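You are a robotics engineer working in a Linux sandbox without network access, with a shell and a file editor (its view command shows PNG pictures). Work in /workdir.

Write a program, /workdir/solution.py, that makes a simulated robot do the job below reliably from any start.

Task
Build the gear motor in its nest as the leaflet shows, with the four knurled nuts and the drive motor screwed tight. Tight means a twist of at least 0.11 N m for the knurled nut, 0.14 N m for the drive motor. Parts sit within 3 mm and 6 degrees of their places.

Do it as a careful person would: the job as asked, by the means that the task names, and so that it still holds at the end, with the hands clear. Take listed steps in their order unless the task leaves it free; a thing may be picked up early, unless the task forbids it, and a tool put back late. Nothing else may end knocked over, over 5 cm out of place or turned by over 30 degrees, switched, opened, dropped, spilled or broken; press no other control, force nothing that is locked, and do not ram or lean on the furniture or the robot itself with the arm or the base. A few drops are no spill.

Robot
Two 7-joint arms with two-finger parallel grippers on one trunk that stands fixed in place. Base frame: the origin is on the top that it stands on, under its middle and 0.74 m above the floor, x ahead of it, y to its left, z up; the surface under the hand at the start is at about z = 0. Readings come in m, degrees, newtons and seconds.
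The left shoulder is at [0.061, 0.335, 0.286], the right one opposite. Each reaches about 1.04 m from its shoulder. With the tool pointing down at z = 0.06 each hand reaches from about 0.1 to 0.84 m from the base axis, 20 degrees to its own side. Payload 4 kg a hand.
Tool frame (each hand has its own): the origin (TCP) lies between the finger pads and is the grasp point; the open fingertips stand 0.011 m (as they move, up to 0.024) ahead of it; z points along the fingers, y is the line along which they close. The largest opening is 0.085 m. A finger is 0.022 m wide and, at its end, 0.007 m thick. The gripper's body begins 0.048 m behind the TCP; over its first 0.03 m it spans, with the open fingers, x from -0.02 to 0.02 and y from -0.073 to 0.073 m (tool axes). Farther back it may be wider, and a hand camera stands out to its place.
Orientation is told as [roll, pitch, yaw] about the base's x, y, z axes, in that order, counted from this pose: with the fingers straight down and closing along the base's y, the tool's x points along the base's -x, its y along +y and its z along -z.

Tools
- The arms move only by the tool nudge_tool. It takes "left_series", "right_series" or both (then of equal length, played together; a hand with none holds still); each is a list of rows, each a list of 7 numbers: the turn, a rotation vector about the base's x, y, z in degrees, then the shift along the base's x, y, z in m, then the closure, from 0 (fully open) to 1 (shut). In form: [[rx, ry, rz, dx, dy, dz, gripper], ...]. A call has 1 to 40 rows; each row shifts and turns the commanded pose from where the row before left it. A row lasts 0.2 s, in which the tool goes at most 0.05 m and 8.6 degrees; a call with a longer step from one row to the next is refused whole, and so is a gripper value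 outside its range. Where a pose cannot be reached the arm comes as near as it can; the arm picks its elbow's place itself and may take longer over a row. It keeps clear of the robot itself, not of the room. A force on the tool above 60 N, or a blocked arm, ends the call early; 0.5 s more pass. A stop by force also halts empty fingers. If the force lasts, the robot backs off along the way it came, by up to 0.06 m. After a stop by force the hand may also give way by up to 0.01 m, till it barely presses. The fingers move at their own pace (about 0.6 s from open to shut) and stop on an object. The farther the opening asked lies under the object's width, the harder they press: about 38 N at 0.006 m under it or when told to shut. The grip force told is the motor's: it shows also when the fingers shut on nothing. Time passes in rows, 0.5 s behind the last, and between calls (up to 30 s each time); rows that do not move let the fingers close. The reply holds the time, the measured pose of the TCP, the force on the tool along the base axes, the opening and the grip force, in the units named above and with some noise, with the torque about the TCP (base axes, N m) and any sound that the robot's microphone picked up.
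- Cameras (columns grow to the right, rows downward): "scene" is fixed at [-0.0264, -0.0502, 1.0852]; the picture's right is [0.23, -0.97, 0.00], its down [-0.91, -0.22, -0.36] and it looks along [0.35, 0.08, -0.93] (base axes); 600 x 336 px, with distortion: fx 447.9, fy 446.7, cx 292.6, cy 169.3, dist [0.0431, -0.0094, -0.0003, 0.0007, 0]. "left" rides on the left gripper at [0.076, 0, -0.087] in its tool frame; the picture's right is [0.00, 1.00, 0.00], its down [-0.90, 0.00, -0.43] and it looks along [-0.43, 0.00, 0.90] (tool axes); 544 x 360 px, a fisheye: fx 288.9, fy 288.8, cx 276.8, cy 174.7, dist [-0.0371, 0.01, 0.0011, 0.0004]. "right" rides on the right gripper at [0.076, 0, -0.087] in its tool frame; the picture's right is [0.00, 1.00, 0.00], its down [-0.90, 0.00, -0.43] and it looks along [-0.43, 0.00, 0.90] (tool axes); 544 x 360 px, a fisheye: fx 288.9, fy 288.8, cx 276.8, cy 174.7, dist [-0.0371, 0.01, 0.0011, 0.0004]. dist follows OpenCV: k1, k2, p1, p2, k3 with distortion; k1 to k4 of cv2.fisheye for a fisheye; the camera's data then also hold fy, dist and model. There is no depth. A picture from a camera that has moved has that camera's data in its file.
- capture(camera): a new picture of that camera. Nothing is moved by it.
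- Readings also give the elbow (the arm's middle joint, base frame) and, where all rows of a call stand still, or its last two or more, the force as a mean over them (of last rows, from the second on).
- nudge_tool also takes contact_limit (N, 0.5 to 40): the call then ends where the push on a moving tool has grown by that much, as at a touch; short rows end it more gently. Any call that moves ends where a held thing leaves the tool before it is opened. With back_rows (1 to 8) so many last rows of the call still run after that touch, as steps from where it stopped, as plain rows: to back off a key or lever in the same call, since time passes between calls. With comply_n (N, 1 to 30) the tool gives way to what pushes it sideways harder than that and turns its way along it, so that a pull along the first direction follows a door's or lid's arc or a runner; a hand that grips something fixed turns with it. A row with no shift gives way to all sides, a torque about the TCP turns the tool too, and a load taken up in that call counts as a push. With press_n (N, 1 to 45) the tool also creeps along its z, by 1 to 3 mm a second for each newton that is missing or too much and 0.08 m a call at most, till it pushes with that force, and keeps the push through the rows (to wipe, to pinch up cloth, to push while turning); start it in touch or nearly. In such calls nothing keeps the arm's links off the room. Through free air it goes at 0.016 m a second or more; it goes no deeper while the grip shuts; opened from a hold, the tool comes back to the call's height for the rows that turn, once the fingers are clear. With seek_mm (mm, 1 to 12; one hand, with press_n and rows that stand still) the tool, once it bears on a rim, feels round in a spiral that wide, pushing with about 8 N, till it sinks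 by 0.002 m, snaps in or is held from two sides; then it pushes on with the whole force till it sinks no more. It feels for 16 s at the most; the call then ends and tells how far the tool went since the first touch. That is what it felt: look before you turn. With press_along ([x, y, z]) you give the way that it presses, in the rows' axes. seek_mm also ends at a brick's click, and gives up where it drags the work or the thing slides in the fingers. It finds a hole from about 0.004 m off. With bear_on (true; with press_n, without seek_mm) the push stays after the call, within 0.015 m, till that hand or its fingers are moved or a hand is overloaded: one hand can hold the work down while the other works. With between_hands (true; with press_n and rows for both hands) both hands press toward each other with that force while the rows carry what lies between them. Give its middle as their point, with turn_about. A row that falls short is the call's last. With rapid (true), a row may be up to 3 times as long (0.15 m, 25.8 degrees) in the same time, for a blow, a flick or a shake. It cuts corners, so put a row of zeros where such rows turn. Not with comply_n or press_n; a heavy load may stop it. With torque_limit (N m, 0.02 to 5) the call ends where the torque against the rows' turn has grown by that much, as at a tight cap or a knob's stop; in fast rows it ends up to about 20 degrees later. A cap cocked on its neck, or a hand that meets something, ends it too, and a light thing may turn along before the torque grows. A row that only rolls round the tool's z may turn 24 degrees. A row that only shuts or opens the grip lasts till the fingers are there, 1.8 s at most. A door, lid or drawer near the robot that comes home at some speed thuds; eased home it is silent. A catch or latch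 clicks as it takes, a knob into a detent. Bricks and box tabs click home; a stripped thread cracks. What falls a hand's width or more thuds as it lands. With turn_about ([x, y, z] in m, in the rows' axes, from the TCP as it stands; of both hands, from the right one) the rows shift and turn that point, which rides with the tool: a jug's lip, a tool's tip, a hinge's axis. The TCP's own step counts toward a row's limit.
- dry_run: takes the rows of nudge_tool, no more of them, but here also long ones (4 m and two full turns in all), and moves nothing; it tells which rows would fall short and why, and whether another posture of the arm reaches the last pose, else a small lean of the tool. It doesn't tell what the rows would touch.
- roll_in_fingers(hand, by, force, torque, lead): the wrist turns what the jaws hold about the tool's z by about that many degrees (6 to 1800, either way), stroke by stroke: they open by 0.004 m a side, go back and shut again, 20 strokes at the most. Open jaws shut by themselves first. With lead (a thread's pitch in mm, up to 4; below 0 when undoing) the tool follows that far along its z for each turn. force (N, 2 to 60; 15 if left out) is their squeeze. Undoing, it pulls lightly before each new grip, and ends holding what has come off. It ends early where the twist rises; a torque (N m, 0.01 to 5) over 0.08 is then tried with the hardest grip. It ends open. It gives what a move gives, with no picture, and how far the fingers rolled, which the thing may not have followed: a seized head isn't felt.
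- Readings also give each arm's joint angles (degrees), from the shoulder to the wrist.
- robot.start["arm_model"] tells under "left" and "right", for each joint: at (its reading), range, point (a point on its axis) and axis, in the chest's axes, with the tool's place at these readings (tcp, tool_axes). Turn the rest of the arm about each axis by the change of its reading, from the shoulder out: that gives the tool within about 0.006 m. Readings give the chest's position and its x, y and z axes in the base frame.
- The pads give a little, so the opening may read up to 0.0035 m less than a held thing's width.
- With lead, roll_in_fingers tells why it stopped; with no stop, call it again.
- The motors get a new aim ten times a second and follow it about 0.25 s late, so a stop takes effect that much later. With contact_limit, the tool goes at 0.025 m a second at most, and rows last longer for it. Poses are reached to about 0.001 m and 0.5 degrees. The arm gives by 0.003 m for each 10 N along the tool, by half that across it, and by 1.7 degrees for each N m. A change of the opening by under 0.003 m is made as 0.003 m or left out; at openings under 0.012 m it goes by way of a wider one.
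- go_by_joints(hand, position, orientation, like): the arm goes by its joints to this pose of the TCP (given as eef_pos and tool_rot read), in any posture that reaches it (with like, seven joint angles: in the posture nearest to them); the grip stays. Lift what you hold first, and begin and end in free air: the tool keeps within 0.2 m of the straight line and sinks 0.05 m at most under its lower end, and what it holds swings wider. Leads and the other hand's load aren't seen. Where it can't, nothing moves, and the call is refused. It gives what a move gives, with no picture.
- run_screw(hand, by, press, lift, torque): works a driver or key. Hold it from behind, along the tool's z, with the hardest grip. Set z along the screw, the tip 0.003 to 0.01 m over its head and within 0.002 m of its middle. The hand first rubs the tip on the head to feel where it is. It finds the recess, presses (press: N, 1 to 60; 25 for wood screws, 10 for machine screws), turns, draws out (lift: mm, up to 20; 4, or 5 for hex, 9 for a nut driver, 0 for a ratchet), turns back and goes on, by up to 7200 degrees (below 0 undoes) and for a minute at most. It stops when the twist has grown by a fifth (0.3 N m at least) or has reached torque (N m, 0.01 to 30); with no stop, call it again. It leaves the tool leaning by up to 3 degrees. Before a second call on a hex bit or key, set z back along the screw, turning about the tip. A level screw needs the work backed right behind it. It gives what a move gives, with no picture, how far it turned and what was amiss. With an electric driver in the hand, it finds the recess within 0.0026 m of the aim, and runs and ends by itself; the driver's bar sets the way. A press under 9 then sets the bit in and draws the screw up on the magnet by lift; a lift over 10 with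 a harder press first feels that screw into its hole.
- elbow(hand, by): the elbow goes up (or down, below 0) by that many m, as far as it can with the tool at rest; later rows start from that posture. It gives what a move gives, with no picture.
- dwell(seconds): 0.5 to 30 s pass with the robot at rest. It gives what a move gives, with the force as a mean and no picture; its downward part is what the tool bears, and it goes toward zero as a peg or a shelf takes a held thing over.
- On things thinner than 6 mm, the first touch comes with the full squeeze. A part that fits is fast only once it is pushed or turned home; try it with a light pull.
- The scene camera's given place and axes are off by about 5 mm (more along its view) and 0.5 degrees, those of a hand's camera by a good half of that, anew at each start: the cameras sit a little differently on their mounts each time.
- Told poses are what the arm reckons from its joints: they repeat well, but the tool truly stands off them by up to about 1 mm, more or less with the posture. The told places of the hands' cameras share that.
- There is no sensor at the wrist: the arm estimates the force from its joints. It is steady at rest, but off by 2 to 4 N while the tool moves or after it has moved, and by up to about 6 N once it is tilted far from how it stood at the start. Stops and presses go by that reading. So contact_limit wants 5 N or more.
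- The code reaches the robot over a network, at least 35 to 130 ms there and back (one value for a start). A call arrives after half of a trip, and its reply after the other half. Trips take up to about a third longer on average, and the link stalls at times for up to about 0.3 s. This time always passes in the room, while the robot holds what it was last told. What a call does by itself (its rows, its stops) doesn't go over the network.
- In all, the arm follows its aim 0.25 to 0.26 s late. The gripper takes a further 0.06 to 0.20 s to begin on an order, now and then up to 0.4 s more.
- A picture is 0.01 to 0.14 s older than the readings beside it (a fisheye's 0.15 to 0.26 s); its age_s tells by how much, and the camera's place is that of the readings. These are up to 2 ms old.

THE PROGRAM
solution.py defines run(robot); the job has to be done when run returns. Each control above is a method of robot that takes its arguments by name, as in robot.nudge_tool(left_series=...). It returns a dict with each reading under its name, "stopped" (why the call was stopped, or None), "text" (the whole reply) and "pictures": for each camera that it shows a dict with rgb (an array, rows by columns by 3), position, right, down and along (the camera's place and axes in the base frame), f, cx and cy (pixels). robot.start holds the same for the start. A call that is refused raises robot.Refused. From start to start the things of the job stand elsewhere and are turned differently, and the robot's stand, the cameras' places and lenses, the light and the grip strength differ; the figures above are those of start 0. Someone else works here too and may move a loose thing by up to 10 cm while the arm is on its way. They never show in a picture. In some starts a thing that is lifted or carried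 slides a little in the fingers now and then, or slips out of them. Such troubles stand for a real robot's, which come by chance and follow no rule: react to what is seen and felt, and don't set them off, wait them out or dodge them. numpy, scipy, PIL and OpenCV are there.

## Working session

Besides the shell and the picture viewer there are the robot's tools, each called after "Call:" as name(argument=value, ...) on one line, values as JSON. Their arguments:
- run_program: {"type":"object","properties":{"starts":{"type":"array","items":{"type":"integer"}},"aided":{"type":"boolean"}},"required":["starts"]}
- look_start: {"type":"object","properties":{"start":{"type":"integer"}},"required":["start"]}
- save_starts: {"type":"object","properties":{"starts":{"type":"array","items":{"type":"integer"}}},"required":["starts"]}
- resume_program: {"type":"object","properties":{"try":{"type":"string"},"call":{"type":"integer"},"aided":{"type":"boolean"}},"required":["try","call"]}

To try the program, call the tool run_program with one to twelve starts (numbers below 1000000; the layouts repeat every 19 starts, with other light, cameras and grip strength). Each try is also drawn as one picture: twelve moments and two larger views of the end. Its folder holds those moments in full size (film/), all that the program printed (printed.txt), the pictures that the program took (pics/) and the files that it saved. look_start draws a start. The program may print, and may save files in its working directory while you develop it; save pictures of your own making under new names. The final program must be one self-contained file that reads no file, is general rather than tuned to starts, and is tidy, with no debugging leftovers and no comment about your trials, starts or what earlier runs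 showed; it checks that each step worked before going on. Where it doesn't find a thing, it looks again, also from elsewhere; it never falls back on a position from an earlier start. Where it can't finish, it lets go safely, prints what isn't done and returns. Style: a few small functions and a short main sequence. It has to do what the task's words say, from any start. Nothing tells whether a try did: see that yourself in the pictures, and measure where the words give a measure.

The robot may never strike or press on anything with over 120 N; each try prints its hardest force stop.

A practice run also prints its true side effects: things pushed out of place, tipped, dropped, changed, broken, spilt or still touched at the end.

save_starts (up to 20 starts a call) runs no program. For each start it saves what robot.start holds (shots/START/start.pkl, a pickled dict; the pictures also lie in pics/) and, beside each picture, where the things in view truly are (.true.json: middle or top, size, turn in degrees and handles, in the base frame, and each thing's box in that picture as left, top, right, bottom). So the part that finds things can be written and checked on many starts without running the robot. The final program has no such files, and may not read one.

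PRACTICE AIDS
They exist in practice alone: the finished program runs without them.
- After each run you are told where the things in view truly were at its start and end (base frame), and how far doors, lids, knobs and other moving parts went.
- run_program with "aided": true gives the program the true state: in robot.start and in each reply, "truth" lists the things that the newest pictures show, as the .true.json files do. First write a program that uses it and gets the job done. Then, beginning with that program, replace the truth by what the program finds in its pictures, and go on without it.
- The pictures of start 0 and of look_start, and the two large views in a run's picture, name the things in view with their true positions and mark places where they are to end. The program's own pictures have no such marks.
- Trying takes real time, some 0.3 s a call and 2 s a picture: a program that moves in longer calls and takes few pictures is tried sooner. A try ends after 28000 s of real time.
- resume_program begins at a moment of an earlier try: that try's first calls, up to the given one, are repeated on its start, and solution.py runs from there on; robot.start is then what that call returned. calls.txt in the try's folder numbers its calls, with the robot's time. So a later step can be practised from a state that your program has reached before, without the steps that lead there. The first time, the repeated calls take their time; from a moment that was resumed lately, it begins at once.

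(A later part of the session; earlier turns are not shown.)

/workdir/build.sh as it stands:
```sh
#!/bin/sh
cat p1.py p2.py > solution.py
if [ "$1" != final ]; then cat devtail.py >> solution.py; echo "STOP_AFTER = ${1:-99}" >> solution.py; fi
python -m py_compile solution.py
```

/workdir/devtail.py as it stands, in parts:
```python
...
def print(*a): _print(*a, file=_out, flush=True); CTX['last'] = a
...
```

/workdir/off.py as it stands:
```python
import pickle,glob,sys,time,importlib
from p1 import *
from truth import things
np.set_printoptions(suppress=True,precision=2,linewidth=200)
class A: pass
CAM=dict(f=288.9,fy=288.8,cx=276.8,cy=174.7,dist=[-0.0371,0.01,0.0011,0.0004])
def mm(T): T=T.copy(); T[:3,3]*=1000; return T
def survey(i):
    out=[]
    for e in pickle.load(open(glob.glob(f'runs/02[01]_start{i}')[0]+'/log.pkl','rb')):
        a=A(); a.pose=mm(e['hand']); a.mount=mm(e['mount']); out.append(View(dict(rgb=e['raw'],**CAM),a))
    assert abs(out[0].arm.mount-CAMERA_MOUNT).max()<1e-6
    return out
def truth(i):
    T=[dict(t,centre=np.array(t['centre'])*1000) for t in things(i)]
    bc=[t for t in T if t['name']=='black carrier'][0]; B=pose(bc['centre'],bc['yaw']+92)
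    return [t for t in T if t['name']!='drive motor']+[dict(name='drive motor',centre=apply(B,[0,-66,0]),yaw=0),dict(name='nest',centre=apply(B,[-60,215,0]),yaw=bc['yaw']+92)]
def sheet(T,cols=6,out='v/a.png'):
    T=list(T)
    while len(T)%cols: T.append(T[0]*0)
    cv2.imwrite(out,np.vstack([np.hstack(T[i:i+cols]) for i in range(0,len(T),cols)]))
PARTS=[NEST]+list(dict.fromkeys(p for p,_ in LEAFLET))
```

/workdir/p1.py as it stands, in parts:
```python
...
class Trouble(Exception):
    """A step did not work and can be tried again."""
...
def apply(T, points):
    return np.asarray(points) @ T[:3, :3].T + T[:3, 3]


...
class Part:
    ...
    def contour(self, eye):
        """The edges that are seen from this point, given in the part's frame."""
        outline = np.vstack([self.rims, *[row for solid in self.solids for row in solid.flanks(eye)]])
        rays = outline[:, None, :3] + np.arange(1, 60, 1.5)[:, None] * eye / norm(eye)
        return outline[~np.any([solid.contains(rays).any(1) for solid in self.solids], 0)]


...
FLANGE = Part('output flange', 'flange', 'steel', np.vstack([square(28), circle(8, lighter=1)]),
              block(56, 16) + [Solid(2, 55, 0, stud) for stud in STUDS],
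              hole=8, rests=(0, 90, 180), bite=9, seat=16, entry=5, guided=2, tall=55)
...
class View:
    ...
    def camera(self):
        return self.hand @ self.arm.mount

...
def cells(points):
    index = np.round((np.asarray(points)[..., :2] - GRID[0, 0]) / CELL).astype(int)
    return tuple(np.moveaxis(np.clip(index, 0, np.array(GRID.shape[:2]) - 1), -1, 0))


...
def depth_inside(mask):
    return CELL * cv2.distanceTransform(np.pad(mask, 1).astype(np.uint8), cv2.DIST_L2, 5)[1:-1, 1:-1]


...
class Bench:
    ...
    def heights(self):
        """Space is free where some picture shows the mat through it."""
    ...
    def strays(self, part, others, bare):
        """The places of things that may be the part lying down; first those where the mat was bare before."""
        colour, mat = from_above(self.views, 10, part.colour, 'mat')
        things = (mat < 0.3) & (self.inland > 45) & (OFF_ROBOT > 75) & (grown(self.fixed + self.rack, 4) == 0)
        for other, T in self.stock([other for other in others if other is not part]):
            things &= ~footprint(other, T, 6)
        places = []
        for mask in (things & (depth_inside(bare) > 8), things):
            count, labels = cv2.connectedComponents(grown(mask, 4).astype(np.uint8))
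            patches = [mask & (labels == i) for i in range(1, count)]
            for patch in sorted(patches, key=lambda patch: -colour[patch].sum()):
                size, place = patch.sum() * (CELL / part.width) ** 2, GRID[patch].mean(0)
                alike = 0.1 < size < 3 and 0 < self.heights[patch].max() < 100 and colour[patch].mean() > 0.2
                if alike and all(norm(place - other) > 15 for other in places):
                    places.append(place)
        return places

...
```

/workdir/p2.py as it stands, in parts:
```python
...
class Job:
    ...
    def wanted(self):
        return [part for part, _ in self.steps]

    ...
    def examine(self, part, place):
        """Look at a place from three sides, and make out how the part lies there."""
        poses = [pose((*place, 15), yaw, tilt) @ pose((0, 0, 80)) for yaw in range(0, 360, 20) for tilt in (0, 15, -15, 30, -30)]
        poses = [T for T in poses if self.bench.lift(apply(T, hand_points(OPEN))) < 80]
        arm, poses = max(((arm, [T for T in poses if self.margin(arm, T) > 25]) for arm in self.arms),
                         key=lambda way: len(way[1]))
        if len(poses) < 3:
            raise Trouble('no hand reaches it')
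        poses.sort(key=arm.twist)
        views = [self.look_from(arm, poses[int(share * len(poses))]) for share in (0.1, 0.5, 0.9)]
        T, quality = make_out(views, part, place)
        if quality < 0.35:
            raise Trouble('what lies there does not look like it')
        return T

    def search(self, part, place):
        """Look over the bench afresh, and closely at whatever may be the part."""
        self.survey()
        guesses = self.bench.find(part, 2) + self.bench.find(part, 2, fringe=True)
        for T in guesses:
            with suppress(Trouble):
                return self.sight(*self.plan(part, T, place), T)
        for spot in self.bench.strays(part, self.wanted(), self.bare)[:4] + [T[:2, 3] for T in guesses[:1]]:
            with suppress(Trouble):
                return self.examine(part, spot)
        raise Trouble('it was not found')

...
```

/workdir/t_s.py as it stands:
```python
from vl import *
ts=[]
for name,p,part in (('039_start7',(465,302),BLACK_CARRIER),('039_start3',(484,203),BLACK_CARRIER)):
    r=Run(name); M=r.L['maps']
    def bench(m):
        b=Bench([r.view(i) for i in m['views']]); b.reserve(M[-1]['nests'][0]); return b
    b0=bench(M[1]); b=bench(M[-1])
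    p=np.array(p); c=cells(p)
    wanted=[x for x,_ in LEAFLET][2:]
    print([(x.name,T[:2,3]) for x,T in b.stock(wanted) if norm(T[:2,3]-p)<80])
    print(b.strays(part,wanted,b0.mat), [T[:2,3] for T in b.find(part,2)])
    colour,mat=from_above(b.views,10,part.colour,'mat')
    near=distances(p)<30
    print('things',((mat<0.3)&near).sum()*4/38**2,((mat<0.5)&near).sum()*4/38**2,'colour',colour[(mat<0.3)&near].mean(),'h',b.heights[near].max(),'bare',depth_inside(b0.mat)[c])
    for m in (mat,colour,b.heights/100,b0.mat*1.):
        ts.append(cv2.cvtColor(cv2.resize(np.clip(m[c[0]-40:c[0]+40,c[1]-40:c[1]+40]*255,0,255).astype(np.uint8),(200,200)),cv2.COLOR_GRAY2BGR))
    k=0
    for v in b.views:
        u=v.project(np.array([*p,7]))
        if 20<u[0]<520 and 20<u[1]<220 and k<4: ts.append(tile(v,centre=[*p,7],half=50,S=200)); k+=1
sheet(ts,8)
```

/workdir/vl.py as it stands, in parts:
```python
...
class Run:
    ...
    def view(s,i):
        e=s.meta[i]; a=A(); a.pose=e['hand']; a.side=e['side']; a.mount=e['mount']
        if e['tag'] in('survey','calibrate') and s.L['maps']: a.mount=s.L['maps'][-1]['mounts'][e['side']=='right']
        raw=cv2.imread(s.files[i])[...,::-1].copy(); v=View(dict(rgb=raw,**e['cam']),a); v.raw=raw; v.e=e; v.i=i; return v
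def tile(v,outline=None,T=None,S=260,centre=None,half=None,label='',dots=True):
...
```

View /workdir/v/a.png

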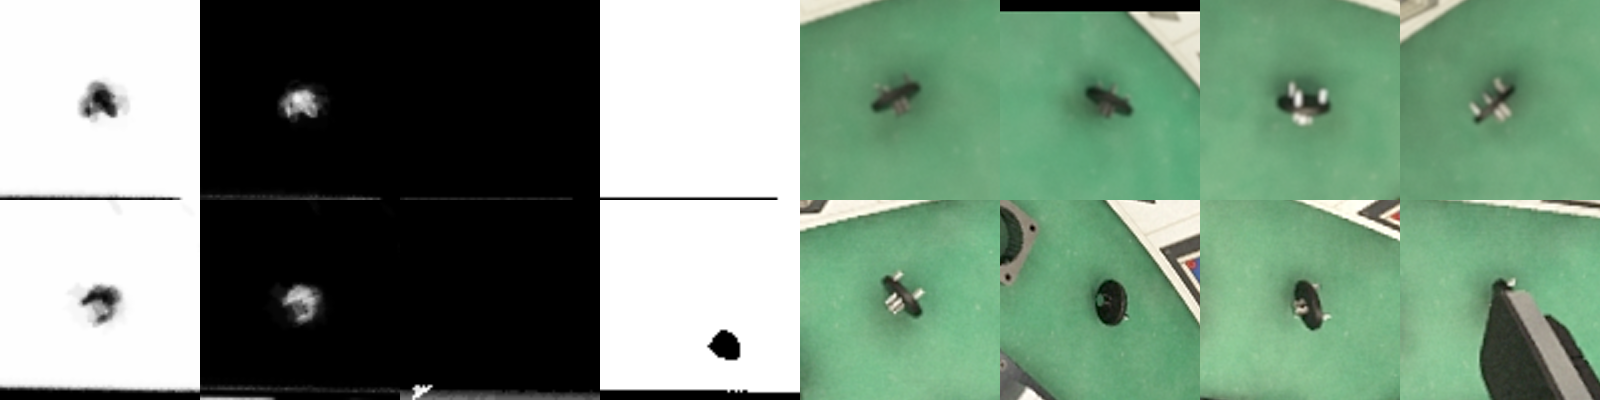

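```bash
cd /workdir && python - <<'E'
s=open('p1.py').read()
s=s.replace("        for mask in (things & (depth_inside(bare) > 8), things):","        for mask, lowest in ((things & (depth_inside(bare) > 8), 0), (things, 1)):")
s=s.replace("0.1 < size < 3 and 0 < self.heights[patch].max() < 100","0.1 < size < 3 and lowest <= self.heights[patch].max() < 100")
open('p1.py','w').write(s)
s=open('p2.py').read()
s=s.replace('''        for spot in self.bench.strays(part, self.wanted(), self.bare)[:4] + [T[:2, 3] for T in guesses[:1]]:''','''        newcomers = [T[:2, 3] for T in guesses if self.bare[cells(T[:3, 3])]]
        for spot in self.bench.strays(part, self.wanted(), self.bare)[:4] + newcomers[:1]:''')
s=s.replace('''        if quality < 0.35:
            raise Trouble('what lies there''','''        if quality < (0.25 if self.bare[cells(place)] else 0.35):
            raise Trouble('what lies there''')
open('p2.py','w').write(s)
E
python t_s.py; cat > t_c.py <<'E'
from vl import *
r=Run('039_start33')
f=[f for f in r.fits if f['tag']=='make_out'][0]
vs=[r.view(i) for i in f['views']]
sheet([tile(v,FLANGE.contour(apply(inv(f['T']),v.camera[:3,3])),f['T'],400) for v in vs],3)
print([round(f['q'],2) for f in r.fits if f['tag']=='make_out'])
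E
python t_c.py
```

```text
[]
[array([464.94, 303.19])] [array([ 396., -180.]), array([562., -20.])]
things 0.1772853185595568 0.296398891966759 colour 0.7074238 h 0.0 bare 78.0
[]
[array([482.  , 203.69])] [array([576., 262.]), array([328., 146.])]
things 0.14127423822714683 0.2631578947368421 colour 0.68591756 h 0.0 bare 28.775196
[np.float64(0.28), np.float64(0.21), np.float64(0.28), np.float64(0.22), np.float64(0.29), np.float64(0.22), np.float64(0.28), np.float64(0.22), np.float64(0.28), np.float64(0.21), np.float64(0.28), np.float64(0.22), np.float64(0.3), np.float64(0.24), np.float64(0.29), np.float64(0.21), np.float64(0.28), np.float64(0.2), np.float64(0.3), np.float64(0.21), np.float64(0.33), np.float64(0.21), np.float64(0.27), np.float64(0.2), np.float64(0.28), np.float64(0.21), np.float64(0.31), np.float64(0.21), np.float64(0.74), np.float64(0.77)]
```

View /workdir/v/a.png

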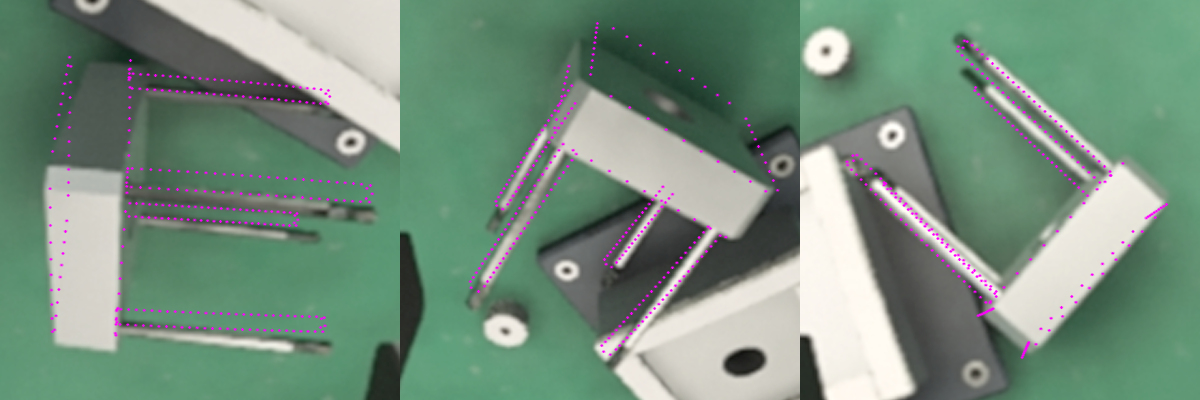

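```bash
cd /workdir && ./build.sh final && cp p1.py old/p1_v40.py && cp p2.py old/p2_v40.py && cp solution.py old/solution_v40_final.py && wc -l solution.py && python - <<'E'
import ast,builtins
src=open('solution.py').read(); t=ast.parse(src)
import solution
names={n.id for n in ast.walk(t) if isinstance(n,ast.Name) and isinstance(n.ctx,ast.Load)}
bound={n.id for n in ast.walk(t) if isinstance(n,ast.Name) and isinstance(n.ctx,ast.Store)}|{a.arg for n in ast.walk(t) if isinstance(n,ast.arguments) for a in n.args+n.kwonlyargs+[x for x in (n.vararg,n.kwarg) if x]}|{n.name for n in ast.walk(t) if isinstance(n,(ast.FunctionDef,ast.ClassDef,ast.ExceptHandler))}
print('undefined',names-bound-set(dir(builtins))-set(dir(solution)))
defs={n.name for n in ast.walk(t) if isinstance(n,ast.FunctionDef)}; used=names|{n.attr for n in ast.walk(t) if isinstance(n,ast.Attribute)}
print('unused',defs-used)
E
```

```text
1394 solution.py
undefined set()
unused {'run', '__init__'}
```

Call:
run_program(starts=[42,43,44,45,46,47,48,49,50,51,52,53])

```text
start 42: the program ran to its end; ended at 1472 s after 867 calls; force stops 0; side effects: none; picture: runs/040_start42/film.png
truly, at the start (base frame, m): output flange middle [0.359, 0.307, 0.036], turned -69.0 degrees; bronze bush middle [0.209, 0.176, 0.009], turned -21.0 degrees; output carrier middle [0.243, -0.257, 0.027], turned 23.0 degrees; black carrier middle [0.4, -0.215, 0.049], turned -92.0 degrees; brass planet gear middle [0.256, 0.018, 0.005], turned -43.0 degrees; brass planet gear middle [0.068, 0.25, 0.005], turned -158.0 degrees; brass planet gear middle [0.215, 0.405, 0.005], turned 118.0 degrees; white planet gear middle [0.228, -0.32, 0.005], turned 137.0 degrees; white planet gear middle [0.447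, -0.262, 0.005], turned 66.0 degrees; white planet gear middle [0.352, -0.149, 0.005], turned -154.0 degrees; grey ring gear middle [0.357, 0.156, 0.012], turned -15.0 degrees; black ring gear middle [0.285, -0.102, 0.008], turned -79.0 degrees; motor plate middle [0.435, 0.002, 0.006], turned -107.0 degrees; knurled nut middle [0.131, -0.286, 0.007], turned -66.0 degrees; knurled nut middle [0.308, -0.289, 0.007], turned 72.0 degrees; knurled nut middle [0.54, -0.171, 0.007], turned 22.0 degrees
truly, at the end (base frame, m): output flange middle [0.341, 0.0, 0.068], turned 180.0 degrees; output carrier middle [0.34, 0.0, 0.043], turned -91.0 degrees; black carrier middle [0.4, -0.215, 0.049], turned -92.0 degrees; brass planet gear middle [0.328, 0.001, 0.065], turned -94.0 degrees; brass planet gear middle [-0.012, 0.278, 0.005], turned -153.0 degrees; brass planet gear middle [0.347, 0.012, 0.065], turned 20.0 degrees; white planet gear middle [0.228, -0.32, 0.005], turned 137.0 degrees; white planet gear middle [0.447, -0.262, 0.005], turned 66.0 degrees; white planet gear middle [0.352, -0.149, 0.005], turned -154.0 degrees; grey ring gear middle [0.357, 0.156, 0.012], turned -15.0 degrees; black ring gear middle [0.285, -0.102, 0.008], turned -79.0 degrees; motor plate middle [0.435, 0.002, 0.006], turned -107.0 degrees; knurled nut middle [0.131, -0.286, 0.007], turned -66.0 degrees; knurled nut middle [0.308, -0.289, 0.007], turned 72.0 degrees; knurled nut middle [0.54, -0.171, 0.007], turned 22.0 degrees; knurled nut middle [0.301, -0.232, 0.007], turned 114.0 degrees
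in place: output flange
in place: bronze bush
in place: output carrier
in place: brass planet gear
in place: brass planet gear
brass planet gear: what lies there does not look like it; trying again
brass planet gear: it was not found; trying again
brass planet gear: it was not found; trying again
brass planet gear: it was not found; trying again
brass planet gear: it was not found; trying again
brass planet gear: it was not found; trying again
brass planet gear: it was not found; trying again
brass planet gear: it was not found; trying again
Stopped: the brass planet gear could not be put in. Not done: brass planet gear, grey ring gear, black carrier, white planet gear, white planet gear, white planet gear, black ring gear, motor plate, knurled nut, knurled nut, knurled nut, knurled nut, drive motor

start 43: the program ran to its end; ended at 2362 s after 1057 calls; force stops 0; side effects: none; picture: runs/040_start43/film.png
truly, at the start (base frame, m): output flange middle [0.314, 0.298, 0.036], turned 86.0 degrees; bronze bush middle [0.326, 0.113, 0.009], turned 101.0 degrees; output carrier middle [0.209, -0.005, 0.027], turned 30.0 degrees; black carrier middle [0.4, -0.215, 0.049], turned -92.0 degrees; brass planet gear middle [0.433, 0.135, 0.005], turned 36.0 degrees; brass planet gear middle [0.345, 0.073, 0.005], turned 144.0 degrees; brass planet gear middle [0.193, 0.377, 0.005], turned -79.0 degrees; white planet gear middle [0.373, -0.071, 0.005], turned -3.0 degrees; white planet gear middle [0.213, -0.175, 0.005], turned 69.0 degrees; white planet gear middle [0.258, -0.079, 0.005], turned -136.0 degrees; grey ring gear middle [0.087, 0.154, 0.012], turned 134.0 degrees; black ring gear middle [0.206, -0.265, 0.008], turned -35.0 degrees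; motor plate middle [0.125, -0.012, 0.006], turned -173.0 degrees; knurled nut middle [0.454, -0.335, 0.007], turned 90.0 degrees; knurled nut middle [0.362, -0.311, 0.007], turned 106.0 degrees; knurled nut middle [0.326, -0.186, 0.007], turned -140.0 degrees
truly, at the end (base frame, m): output flange middle [0.34, 0.0, 0.068], turned 91.0 degrees; black carrier middle [0.341, 0.0, 0.073], turned -94.0 degrees; white planet gear middle [0.328, 0.001, 0.081], turned 4.0 degrees; white planet gear middle [0.349, 0.011, 0.081], turned 22.0 degrees; grey ring gear middle [0.34, 0.0, 0.06], turned 91.0 degrees; black ring gear middle [0.34, 0.0, 0.079], turned -179.0 degrees; motor plate middle [0.341, 0.0, 0.092], turned 91.0 degrees; knurled nut middle [0.319, -0.023, 0.103], turned 170.0 degrees; knurled nut middle [0.317, 0.021, 0.103], turned 169.0 degrees; knurled nut middle [0.361, 0.023, 0.103], turned -115.0 degrees; knurled nut middle [0.363, -0.021, 0.103], turned -12.0 degrees; drive motor middle [0.341, 0.0, 0.108], turned 2.0 degrees
in place: output flange
in place: bronze bush
in place: output carrier
in place: brass planet gear
in place: brass planet gear
in place: brass planet gear
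in place: grey ring gear
in place: black carrier
in place: white planet gear
in place: white planet gear
in place: white planet gear
in place: black ring gear
in place: motor plate
in place: knurled nut
in place: knurled nut
in place: knurled nut
in place: knurled nut
in place: drive motor

start 44: the program ran to its end; ended at 2261 s after 955 calls; force stops 1, the hardest at 60 N; side effects: none; picture: runs/040_start44/film.png
truly, at the start (base frame, m): output flange middle [0.156, 0.299, 0.036], turned 94.0 degrees; bronze bush middle [0.201, 0.412, 0.009], turned 66.0 degrees; output carrier middle [0.164, -0.08, 0.027], turned 60.0 degrees; black carrier middle [0.35, -0.165, 0.049], turned -92.0 degrees; brass planet gear middle [0.406, 0.224, 0.005], turned -38.0 degrees; brass planet gear middle [0.381, 0.098, 0.005], turned 49.0 degrees; brass planet gear middle [0.012, 0.075, 0.005], turned 5.0 degrees; white planet gear middle [0.233, -0.339, 0.005], turned -39.0 degrees; white planet gear middle [0.399, 0.161, 0.005], turned 33.0 degrees; white planet gear middle [0.435, -0.285, 0.005], turned -39.0 degrees; grey ring gear middle [0.248, 0.151, 0.012], turned -84.0 degrees; black ring gear middle [0.166, -0.436, 0.008], turned 32.0 degrees; motor plate middle [0.129, 0.058, 0.006], turned 78.0 degrees; knurled nut middle [0.442, -0.183, 0.007], turned 22.0 degrees; knurled nut middle [0.426, -0.112, 0.007], turned -110.0 degrees; knurled nut middle [0.245, -0.229, 0.007], turned 128.0 degrees
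truly, at the end (base frame, m): output flange middle [0.29, 0.05, 0.068], turned 91.0 degrees; black carrier middle [0.29, 0.051, 0.073], turned -88.0 degrees; white planet gear middle [0.296, 0.063, 0.081], turned -42.0 degrees; grey ring gear middle [0.29, 0.051, 0.06], turned -88.0 degrees; black ring gear middle [0.291, 0.05, 0.079], turned 91.0 degrees; motor plate middle [0.29, 0.05, 0.092], turned -179.0 degrees; knurled nut middle [0.312, 0.029, 0.103], turned -42.0 degrees; knurled nut middle [0.268, 0.028, 0.103], turned -164.0 degrees; knurled nut middle [0.268, 0.072, 0.103], turned 170.0 degrees; knurled nut middle [0.312, 0.073, 0.103], turned -134.0 degrees; drive motor middle [0.29, 0.05, 0.108], turned 2.0 degrees
in place: output flange
in place: bronze bush
in place: output carrier
in place: brass planet gear
in place: brass planet gear
in place: brass planet gear
in place: grey ring gear
in place: black carrier
in place: white planet gear
in place: white planet gear
in place: white planet gear
in place: black ring gear
in place: motor plate
in place: knurled nut
in place: knurled nut
in place: knurled nut
in place: knurled nut
in place: drive motor

start 45: the program ran to its end; ended at 2284 s after 945 calls; force stops 0; side effects: none; picture: runs/040_start45/film.png
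truly, at the start (base frame, m): output flange middle [0.301, 0.429, 0.036], turned -61.0 degrees; bronze bush middle [0.254, 0.241, 0.009], turned -171.0 degrees; output carrier middle [0.23, 0.078, 0.027], turned -12.0 degrees; black carrier middle [0.4, -0.115, 0.049], turned -92.0 degrees; brass planet gear middle [0.31, 0.173, 0.005], turned 73.0 degrees; brass planet gear middle [0.203, 0.232, 0.005], turned -81.0 degrees; brass planet gear middle [0.398, 0.193, 0.005], turned 47.0 degrees; white planet gear middle [0.056, -0.224, 0.005], turned -78.0 degrees; white planet gear middle [0.245, -0.426, 0.005], turned -102.0 degrees; white planet gear middle [0.47, -0.047, 0.005], turned -160.0 degrees; grey ring gear middle [0.25, 0.303, 0.012], turned -78.0 degrees; black ring gear middle [0.303, -0.061, 0.008], turned -28.0 degrees; motor plate middle [0.147, 0.066, 0.006], turned -83.0 degrees; knurled nut middle [0.49, -0.279, 0.007], turned -43.0 degrees; knurled nut middle [0.271, -0.196, 0.007], turned -159.0 degrees; knurled nut middle [0.258, -0.249, 0.007], turned -37.0 degrees
truly, at the end (base frame, m): output flange middle [0.34, 0.1, 0.068], turned 1.0 degrees; black carrier middle [0.339, 0.101, 0.073], turned -77.0 degrees; white planet gear middle [0.327, 0.098, 0.081], turned -56.0 degrees; grey ring gear middle [0.34, 0.101, 0.06], turned -89.0 degrees; black ring gear middle [0.34, 0.1, 0.079], turned 1.0 degrees; motor plate middle [0.341, 0.1, 0.092], turned -89.0 degrees; knurled nut middle [0.361, 0.122, 0.103], turned 33.0 degrees; knurled nut middle [0.317, 0.121, 0.103], turned -113.0 degrees; knurled nut middle [0.318, 0.077, 0.103], turned 67.0 degrees; knurled nut middle [0.362, 0.078, 0.103], turned -108.0 degrees; drive motor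 middle [0.341, 0.1, 0.108], turned 92.0 degrees
in place: output flange
in place: bronze bush
in place: output carrier
in place: brass planet gear
in place: brass planet gear
in place: brass planet gear
in place: grey ring gear
in place: black carrier
in place: white planet gear
in place: white planet gear
in place: white planet gear
in place: black ring gear
in place: motor plate
in place: knurled nut
in place: knurled nut
in place: knurled nut
in place: knurled nut
in place: drive motor

start 46: the program ran to its end; ended at 2898 s after 1410 calls; force stops 0; side effects: none; picture: runs/040_start46/film.png
truly, at the start (base frame, m): output flange middle [0.183, -0.248, 0.036], turned 105.0 degrees; bronze bush middle [0.409, -0.252, 0.009], turned 178.0 degrees; output carrier middle [0.768, -0.018, 0.027], turned -175.0 degrees; black carrier middle [0.665, 0.05, 0.049], turned -2.0 degrees; brass planet gear middle [0.356, -0.014, 0.005], turned 47.0 degrees; brass planet gear middle [0.299, 0.008, 0.005], turned -112.0 degrees; brass planet gear middle [0.345, -0.08, 0.005], turned 24.0 degrees; white planet gear middle [0.751, -0.082, 0.005], turned -106.0 degrees; white planet gear middle [0.546, 0.104, 0.005], turned -70.0 degrees; white planet gear middle [0.885, -0.124, 0.005], turned 146.0 degrees; grey ring gear middle [0.393, -0.137, 0.012], turned 9.0 degrees; black ring gear middle [0.509, -0.096, 0.008], turned 177.0 degrees; motor plate middle [0.671, -0.097, 0.006], turned -8.0 degrees; knurled nut middle [0.867, -0.217, 0.007], turned 39.0 degrees; knurled nut middle [0.651, 0.11, 0.007], turned -49.0 degrees; knurled nut middle [0.652, -0.199, 0.007], turned 83.0 degrees
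truly, at the end (base frame, m): output flange middle [0.45, -0.01, 0.068], turned 91.0 degrees; black carrier middle [0.449, -0.008, 0.073], turned -127.0 degrees; white planet gear middle [0.447, -0.021, 0.081], turned 55.0 degrees; grey ring gear middle [0.45, -0.009, 0.06], turned 91.0 degrees; black ring gear middle [0.449, -0.009, 0.079], turned -89.0 degrees; motor plate middle [0.45, -0.009, 0.092], turned 1.0 degrees; knurled nut middle [0.471, 0.013, 0.103], turned -170.0 degrees; knurled nut middle [0.428, -0.032, 0.103], turned -12.0 degrees; knurled nut middle [0.427, 0.012, 0.103], turned 113.0 degrees; knurled nut middle [0.472, -0.031, 0.103], turned -176.0 degrees; drive motor middle [0.45, -0.009, 0.108], turned 106.0 degrees; gear motor leaflet middle [0.477, 0.262, 0.133], turned -6.0 degrees
in place: output flange
in place: bronze bush
in place: output carrier
in place: brass planet gear
in place: brass planet gear
in place: brass planet gear
in place: grey ring gear
in place: black carrier
white planet gear: the fingers do not get at it; trying again
in place: white planet gear
white planet gear: the right hand did not get where it was sent; trying again
white planet gear: what lies there does not look like it; trying again
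in place: white planet gear
in place: white planet gear
in place: black ring gear
in place: motor plate
in place: knurled nut
in place: knurled nut
in place: knurled nut
in place: knurled nut
in place: drive motor

start 47: the program ran to its end; ended at 2174 s after 946 calls; force stops 0; side effects: none; picture: runs/040_start47/film.png
truly, at the start (base frame, m): output flange middle [0.361, 0.378, 0.036], turned -66.0 degrees; bronze bush middle [0.268, 0.415, 0.009], turned 78.0 degrees; output carrier middle [0.248, -0.305, 0.027], turned 3.0 degrees; black carrier middle [0.4, -0.115, 0.049], turned -92.0 degrees; brass planet gear middle [0.514, 0.295, 0.005], turned 116.0 degrees; brass planet gear middle [0.22, 0.232, 0.005], turned 53.0 degrees; brass planet gear middle [0.207, 0.342, 0.005], turned -74.0 degrees; white planet gear middle [0.373, -0.359, 0.005], turned -103.0 degrees; white planet gear middle [0.215, 0.132, 0.005], turned 125.0 degrees; white planet gear middle [0.526, 0.029, 0.005], turned 44.0 degrees; grey ring gear middle [0.489, 0.168, 0.012], turned 103.0 degrees; black ring gear middle [0.382, 0.239, 0.008], turned 37.0 degrees; motor plate middle [0.435, 0.054, 0.006], turned -119.0 degrees; knurled nut middle [0.185, -0.101, 0.007], turned -125.0 degrees; knurled nut middle [0.458, -0.228, 0.007], turned -109.0 degrees; knurled nut middle [0.332, -0.113, 0.007], turned -34.0 degrees
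truly, at the end (base frame, m): output flange middle [0.34, 0.1, 0.068], turned -89.0 degrees; grey ring gear middle [0.34, 0.099, 0.06], turned 91.0 degrees; black ring gear middle [0.34, 0.1, 0.079], turned 91.0 degrees; motor plate middle [0.34, 0.099, 0.092], turned -89.0 degrees; knurled nut middle [0.361, 0.123, 0.103], turned -8.0 degrees; knurled nut middle [0.317, 0.121, 0.103], turned -147.0 degrees; knurled nut middle [0.319, 0.077, 0.103], turned -119.0 degrees; knurled nut middle [0.363, 0.079, 0.103], turned 80.0 degrees; drive motor middle [0.34, 0.099, 0.108], turned 2.0 degrees
in place: output flange
in place: bronze bush
in place: output carrier
in place: brass planet gear
in place: brass planet gear
in place: brass planet gear
in place: grey ring gear
in place: black carrier
in place: white planet gear
in place: white planet gear
in place: white planet gear
in place: black ring gear
in place: motor plate
in place: knurled nut
in place: knurled nut
in place: knurled nut
in place: knurled nut
in place: drive motor

start 48: the program ran to its end; ended at 2643 s after 1236 calls; force stops 0; side effects: none; picture: runs/040_start48/film.png
truly, at the start (base frame, m): output flange middle [0.351, 0.262, 0.036], turned 103.0 degrees; bronze bush middle [0.16, 0.074, 0.009], turned 158.0 degrees; output carrier middle [0.38, -0.045, 0.035], turned -79.0 degrees; black carrier middle [0.4, -0.215, 0.049], turned -92.0 degrees; brass planet gear middle [0.084, 0.213, 0.005], turned 80.0 degrees; brass planet gear middle [0.567, 0.232, 0.005], turned -106.0 degrees; brass planet gear middle [0.233, 0.307, 0.005], turned -118.0 degrees; white planet gear middle [0.267, -0.202, 0.005], turned -10.0 degrees; white planet gear middle [0.368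, -0.465, 0.005], turned -22.0 degrees; white planet gear middle [0.301, -0.151, 0.005], turned -37.0 degrees; grey ring gear middle [0.343, 0.169, 0.012], turned 9.0 degrees; black ring gear middle [0.268, -0.405, 0.008], turned -98.0 degrees; motor plate middle [0.215, -0.126, 0.006], turned -143.0 degrees; knurled nut middle [0.356, -0.251, 0.007], turned 119.0 degrees; knurled nut middle [0.251, -0.241, 0.007], turned 151.0 degrees; knurled nut middle [0.196, -0.34, 0.007], turned 45.0 degrees
truly, at the end (base frame, m): output flange middle [0.34, 0.0, 0.068], turned 1.0 degrees; black carrier middle [0.342, 0.0, 0.073], turned -91.0 degrees; white planet gear middle [0.349, 0.011, 0.081], turned 39.0 degrees; white planet gear middle [0.329, 0.0, 0.081], turned 17.0 degrees; grey ring gear middle [0.341, 0.001, 0.06], turned 1.0 degrees; black ring gear middle [0.34, 0.0, 0.079], turned 1.0 degrees; motor plate middle [0.341, 0.0, 0.092], turned -89.0 degrees; knurled nut middle [0.317, 0.021, 0.103], turned -48.0 degrees; knurled nut middle [0.319, -0.023, 0.103], turned -168.0 degrees; knurled nut middle [0.363, -0.021, 0.103], turned 51.0 degrees; knurled nut middle [0.361, 0.023, 0.103], turned 55.0 degrees; drive motor middle [0.341, 0.0, 0.108], turned 3.0 degrees
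in place: output flange
in place: bronze bush
in place: output carrier
in place: brass planet gear
in place: brass planet gear
in place: brass planet gear
grey ring gear: what lies there does not look like it; trying again
in place: grey ring gear
in place: black carrier
in place: white planet gear
white planet gear: what lies there does not look like it; trying again
in place: white planet gear
in place: white planet gear
in place: black ring gear
in place: motor plate
in place: knurled nut
in place: knurled nut
in place: knurled nut
in place: knurled nut
in place: drive motor

start 49: the program ran to its end; ended at 2341 s after 1050 calls; force stops 0; side effects: none; picture: runs/040_start49/film.png
truly, at the start (base frame, m): output flange middle [0.136, -0.077, 0.036], turned -131.0 degrees; bronze bush middle [0.35, 0.203, 0.009], turned -95.0 degrees; output carrier middle [0.284, -0.327, 0.027], turned -25.0 degrees; black carrier middle [0.4, -0.165, 0.049], turned -92.0 degrees; brass planet gear middle [0.278, 0.278, 0.005], turned 14.0 degrees; brass planet gear middle [0.363, 0.38, 0.005], turned -135.0 degrees; brass planet gear middle [0.459, 0.3, 0.005], turned -37.0 degrees; white planet gear middle [0.19, 0.076, 0.005], turned 79.0 degrees; white planet gear middle [0.527, -0.151, 0.005], turned -16.0 degrees; white planet gear middle [0.201, -0.246, 0.005], turned 16.0 degrees; grey ring gear middle [0.156, 0.209, 0.012], turned -72.0 degrees; black ring gear middle [0.465, -0.041, 0.008], turned 101.0 degrees; motor plate middle [0.491, -0.318, 0.006], turned 167.0 degrees; knurled nut middle [0.331, -0.047, 0.007], turned 163.0 degrees; knurled nut middle [0.339, -0.242, 0.007], turned 111.0 degrees; knurled nut middle [0.336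, -0.202, 0.007], turned 76.0 degrees
truly, at the end (base frame, m): output flange middle [0.34, 0.05, 0.068], turned 1.0 degrees; black carrier middle [0.342, 0.049, 0.073], turned -88.0 degrees; white planet gear middle [0.348, 0.061, 0.081], turned -177.0 degrees; white planet gear middle [0.329, 0.049, 0.081], turned -46.0 degrees; grey ring gear middle [0.341, 0.05, 0.06], turned -179.0 degrees; black ring gear middle [0.341, 0.05, 0.079], turned -89.0 degrees; motor plate middle [0.341, 0.05, 0.092], turned -89.0 degrees; knurled nut middle [0.362, 0.072, 0.103], turned -165.0 degrees; knurled nut middle [0.319, 0.027, 0.103], turned -166.0 degrees; knurled nut middle [0.318, 0.071, 0.103], turned -72.0 degrees; knurled nut middle [0.363, 0.028, 0.103], turned 99.0 degrees; drive motor middle [0.341, 0.05, 0.108], turned -10.0 degrees
in place: output flange
in place: bronze bush
in place: output carrier
in place: brass planet gear
in place: brass planet gear
in place: brass planet gear
in place: grey ring gear
in place: black carrier
in place: white planet gear
in place: white planet gear
in place: white planet gear
black ring gear: the left hand did not get where it was sent; trying again
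in place: black ring gear
in place: motor plate
in place: knurled nut
in place: knurled nut
in place: knurled nut
in place: knurled nut
in place: drive motor

start 50: the program ran to its end; ended at 2169 s after 928 calls; force stops 0; side effects: none; picture: runs/040_start50/film.png
truly, at the start (base frame, m): output flange middle [0.177, 0.317, 0.036], turned -101.0 degrees; bronze bush middle [0.416, 0.165, 0.009], turned 144.0 degrees; output carrier middle [0.264, 0.018, 0.027], turned -16.0 degrees; black carrier middle [0.35, -0.065, 0.049], turned -92.0 degrees; brass planet gear middle [0.299, 0.253, 0.005], turned -68.0 degrees; brass planet gear middle [0.254, 0.319, 0.005], turned -138.0 degrees; brass planet gear middle [0.169, 0.207, 0.005], turned 131.0 degrees; white planet gear middle [0.468, -0.071, 0.005], turned -77.0 degrees; white planet gear middle [0.167, -0.091, 0.005], turned 80.0 degrees; white planet gear middle [0.369, 0.117, 0.005], turned -57.0 degrees; grey ring gear middle [0.425, 0.411, 0.012], turned 16.0 degrees; black ring gear middle [0.084, 0.118, 0.008], turned -7.0 degrees; motor plate middle [0.551, -0.151, 0.006], turned -158.0 degrees; knurled nut middle [0.125, 0.043, 0.007], turned 21.0 degrees; knurled nut middle [0.231, 0.09, 0.007], turned -63.0 degrees; knurled nut middle [0.295, -0.209, 0.007], turned -165.0 degrees
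truly, at the end (base frame, m): output flange middle [0.29, 0.15, 0.068], turned -179.0 degrees; black carrier middle [0.29, 0.15, 0.073], turned -84.0 degrees; white planet gear middle [0.277, 0.149, 0.081], turned -118.0 degrees; grey ring gear middle [0.29, 0.151, 0.06], turned 2.0 degrees; black ring gear middle [0.29, 0.15, 0.079], turned -88.0 degrees; motor plate middle [0.289, 0.15, 0.092], turned 2.0 degrees; knurled nut middle [0.311, 0.173, 0.103], turned -62.0 degrees; knurled nut middle [0.267, 0.171, 0.103], turned 55.0 degrees; knurled nut middle [0.313, 0.129, 0.103], turned -133.0 degrees; knurled nut middle [0.269, 0.127, 0.103], turned -106.0 degrees; drive motor middle [0.289, 0.15, 0.108], turned 92.0 degrees
in place: output flange
in place: bronze bush
in place: output carrier
in place: brass planet gear
in place: brass planet gear
in place: brass planet gear
in place: grey ring gear
in place: black carrier
in place: white planet gear
in place: white planet gear
in place: white planet gear
in place: black ring gear
in place: motor plate
in place: knurled nut
in place: knurled nut
in place: knurled nut
in place: knurled nut
in place: drive motor

start 51: the program ran to its end; ended at 2457 s after 1094 calls; force stops 0; side effects: none; picture: runs/040_start51/film.png
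truly, at the start (base frame, m): output flange middle [0.111, 0.194, 0.036], turned 65.0 degrees; bronze bush middle [0.472, 0.157, 0.009], turned 97.0 degrees; output carrier middle [0.489, -0.173, 0.026], turned 65.0 degrees; black carrier middle [0.4, -0.215, 0.049], turned -92.0 degrees; brass planet gear middle [0.272, 0.429, 0.005], turned 53.0 degrees; brass planet gear middle [0.175, 0.109, 0.005], turned -15.0 degrees; brass planet gear middle [0.405, -0.038, 0.005], turned -86.0 degrees; white planet gear middle [0.329, -0.099, 0.005], turned 136.0 degrees; white planet gear middle [0.275, 0.043, 0.005], turned 60.0 degrees; white planet gear middle [0.186, -0.214, 0.005], turned 51.0 degrees; grey ring gear middle [0.295, 0.283, 0.012], turned 134.0 degrees; black ring gear middle [0.472, -0.082, 0.008], turned -63.0 degrees; motor plate middle [0.476, -0.242, 0.006], turned 166.0 degrees; knurled nut middle [0.37, -0.469, 0.007], turned 114.0 degrees; knurled nut middle [0.163, -0.382, 0.007], turned 77.0 degrees; knurled nut middle [0.308, -0.159, 0.007], turned -158.0 degrees
truly, at the end (base frame, m): output flange middle [0.34, 0.0, 0.068], turned 1.0 degrees; black carrier middle [0.341, 0.0, 0.073], turned -92.0 degrees; white planet gear middle [0.328, 0.0, 0.081], turned 92.0 degrees; white planet gear middle [0.348, 0.011, 0.081], turned -73.0 degrees; white planet gear middle [0.347, -0.011, 0.081], turned 0.0 degrees; grey ring gear middle [0.34, 0.0, 0.06], turned -178.0 degrees; black ring gear middle [0.34, 0.0, 0.079], turned 2.0 degrees; motor plate middle [0.34, 0.0, 0.092], turned -88.0 degrees; knurled nut middle [0.361, 0.023, 0.103], turned -66.0 degrees; knurled nut middle [0.317, 0.021, 0.103], turned 132.0 degrees; knurled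 nut middle [0.363, -0.021, 0.103], turned -125.0 degrees; knurled nut middle [0.319, -0.023, 0.103], turned -111.0 degrees; drive motor middle [0.34, 0.0, 0.108], turned 0.0 degrees
in place: output flange
in place: bronze bush
output carrier: what lies there does not look like it; trying again
in place: output carrier
in place: brass planet gear
in place: brass planet gear
in place: brass planet gear
in place: grey ring gear
in place: black carrier
in place: white planet gear
in place: white planet gear
in place: white planet gear
in place: black ring gear
in place: motor plate
in place: knurled nut
in place: knurled nut
in place: knurled nut
in place: knurled nut
in place: drive motor

start 52: the program ran to its end; ended at 2492 s after 1086 calls; force stops 0; side effects: none; picture: runs/040_start52/film.png
truly, at the start (base frame, m): output flange middle [0.404, 0.23, 0.036], turned -129.0 degrees; bronze bush middle [0.298, 0.012, 0.009], turned 73.0 degrees; output carrier middle [0.192, 0.004, 0.027], turned 142.0 degrees; black carrier middle [0.4, -0.115, 0.049], turned -92.0 degrees; brass planet gear middle [0.208, 0.423, 0.005], turned -146.0 degrees; brass planet gear middle [0.216, 0.162, 0.005], turned 8.0 degrees; brass planet gear middle [0.386, 0.433, 0.005], turned 31.0 degrees; white planet gear middle [0.261, 0.14, 0.005], turned 101.0 degrees; white planet gear middle [0.35, -0.185, 0.005], turned -158.0 degrees; white planet gear middle [0.309, -0.078, 0.005], turned 51.0 degrees; grey ring gear middle [0.492, 0.131, 0.012], turned -21.0 degrees; black ring gear middle [0.497, -0.307, 0.008], turned -67.0 degrees; motor plate middle [0.205, -0.21, 0.006], turned -170.0 degrees; knurled nut middle [0.418, -0.369, 0.007], turned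 57.0 degrees; knurled nut middle [0.249, -0.086, 0.007], turned 96.0 degrees; knurled nut middle [0.477, -0.224, 0.007], turned 83.0 degrees
truly, at the end (base frame, m): output flange middle [0.34, 0.1, 0.068], turned -89.0 degrees; grey ring gear middle [0.34, 0.101, 0.06], turned -178.0 degrees; black ring gear middle [0.34, 0.099, 0.079], turned 1.0 degrees; motor plate middle [0.34, 0.1, 0.092], turned -89.0 degrees; knurled nut middle [0.361, 0.123, 0.103], turned -167.0 degrees; knurled nut middle [0.363, 0.079, 0.103], turned -136.0 degrees; knurled nut middle [0.317, 0.121, 0.103], turned 129.0 degrees; knurled nut middle [0.319, 0.077, 0.103], turned -176.0 degrees; drive motor middle [0.34, 0.1, 0.108], turned -77.0 degrees
in place: output flange
in place: bronze bush
output carrier: what lies there does not look like it; trying again
in place: output carrier
in place: brass planet gear
in place: brass planet gear
in place: brass planet gear
in place: grey ring gear
in place: black carrier
in place: white planet gear
in place: white planet gear
in place: white planet gear
in place: black ring gear
in place: motor plate
in place: knurled nut
in place: knurled nut
in place: knurled nut
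in place: knurled nut
in place: drive motor

start 53: the program ran to its end; ended at 2299 s after 1043 calls; force stops 0; side effects: none; picture: runs/040_start53/film.png
truly, at the start (base frame, m): output flange middle [0.25, 0.012, 0.036], turned 163.0 degrees; bronze bush middle [0.211, 0.362, 0.009], turned -109.0 degrees; output carrier middle [0.376, 0.249, 0.027], turned -42.0 degrees; black carrier middle [0.4, -0.165, 0.049], turned -92.0 degrees; brass planet gear middle [0.218, 0.125, 0.005], turned -95.0 degrees; brass planet gear middle [0.26, 0.347, 0.005], turned -104.0 degrees; brass planet gear middle [0.189, 0.081, 0.005], turned 141.0 degrees; white planet gear middle [0.324, -0.255, 0.005], turned -36.0 degrees; white planet gear middle [0.147, 0.1, 0.005], turned 66.0 degrees; white planet gear middle [0.352, -0.16, 0.005], turned -30.0 degrees; grey ring gear middle [0.464, 0.03, 0.012], turned -71.0 degrees; black ring gear middle [0.241, -0.263, 0.008], turned -165.0 degrees; motor plate middle [0.114, -0.226, 0.006], turned 167.0 degrees; knurled nut middle [0.219, -0.129, 0.007], turned 161.0 degrees; knurled nut middle [0.355, -0.298, 0.007], turned -100.0 degrees; knurled nut middle [0.123, -0.065, 0.007], turned 95.0 degrees
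truly, at the end (base frame, m): output flange middle [0.34, 0.05, 0.068], turned 91.0 degrees; black carrier middle [0.34, 0.052, 0.073], turned -90.0 degrees; white planet gear middle [0.327, 0.052, 0.081], turned -56.0 degrees; grey ring gear middle [0.34, 0.05, 0.06], turned -89.0 degrees; black ring gear middle [0.34, 0.05, 0.079], turned -89.0 degrees; motor plate middle [0.34, 0.051, 0.092], turned -179.0 degrees; knurled nut middle [0.317, 0.071, 0.103], turned -136.0 degrees; knurled nut middle [0.319, 0.027, 0.103], turned 102.0 degrees; knurled nut middle [0.361, 0.073, 0.103], turned -33.0 degrees; knurled nut middle [0.363, 0.029, 0.103], turned 98.0 degrees; drive motor middle [0.34, 0.051, 0.108], turned 91.0 degrees
in place: output flange
in place: bronze bush
in place: output carrier
in place: brass planet gear
in place: brass planet gear
in place: brass planet gear
in place: grey ring gear
in place: black carrier
in place: white planet gear
in place: white planet gear
in place: white planet gear
in place: black ring gear
in place: motor plate
in place: knurled nut
in place: knurled nut
in place: knurled nut
in place: knurled nut
in place: drive motor
```

```bash
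cd /workdir && cmp solution.py old/solution_v40_final.py && ls runs/040_start44 && head -5 runs/040_start44/calls.txt | cut -c1-250 && for d in runs/040_*; do echo $d rolls $(grep -c roll_in $d/calls.txt); done; grep -n -i -E 'roll_in' runs/040_start44/calls.txt | cut -c1-260 | head -30; grep -n -i -E '60 N|force' runs/040_start44/calls.txt | cut -c1-260 | head
```

```text
calls.txt
film
film.png
pics
printed.txt
solution.py
1 0.8 s nudge_tool
2 9.4 s go_by_joints
3 10.4 s nudge_tool
4 17.9 s go_by_joints
5 20.1 s nudge_tool
runs/040_start42 rolls 0
runs/040_start43 rolls 17
runs/040_start44 rolls 16
runs/040_start45 rolls 17
runs/040_start46 rolls 17
runs/040_start47 rolls 17
runs/040_start48 rolls 17
runs/040_start49 rolls 17
runs/040_start50 rolls 16
runs/040_start51 rolls 17
runs/040_start52 rolls 17
runs/040_start53 rolls 16
765:765 1237.6 s roll_in_fingers
766:766 1294.8 s roll_in_fingers
767:767 1359.8 s roll_in_fingers
806:806 1467.3 s roll_in_fingers
807:807 1524.2 s roll_in_fingers
808:808 1587.8 s roll_in_fingers
851:851 1698.9 s roll_in_fingers
852:852 1755.7 s roll_in_fingers
853:853 1812.9 s roll_in_fingers
854:854 1836.4 s roll_in_fingers
897:897 1942.9 s roll_in_fingers
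898:898 1999.8 s roll_in_fingers
899:899 2057.3 s roll_in_fingers
900:900 2079.0 s roll_in_fingers
940:940 2187.7 s roll_in_fingers
941:941 2227.8 s roll_in_fingers
```

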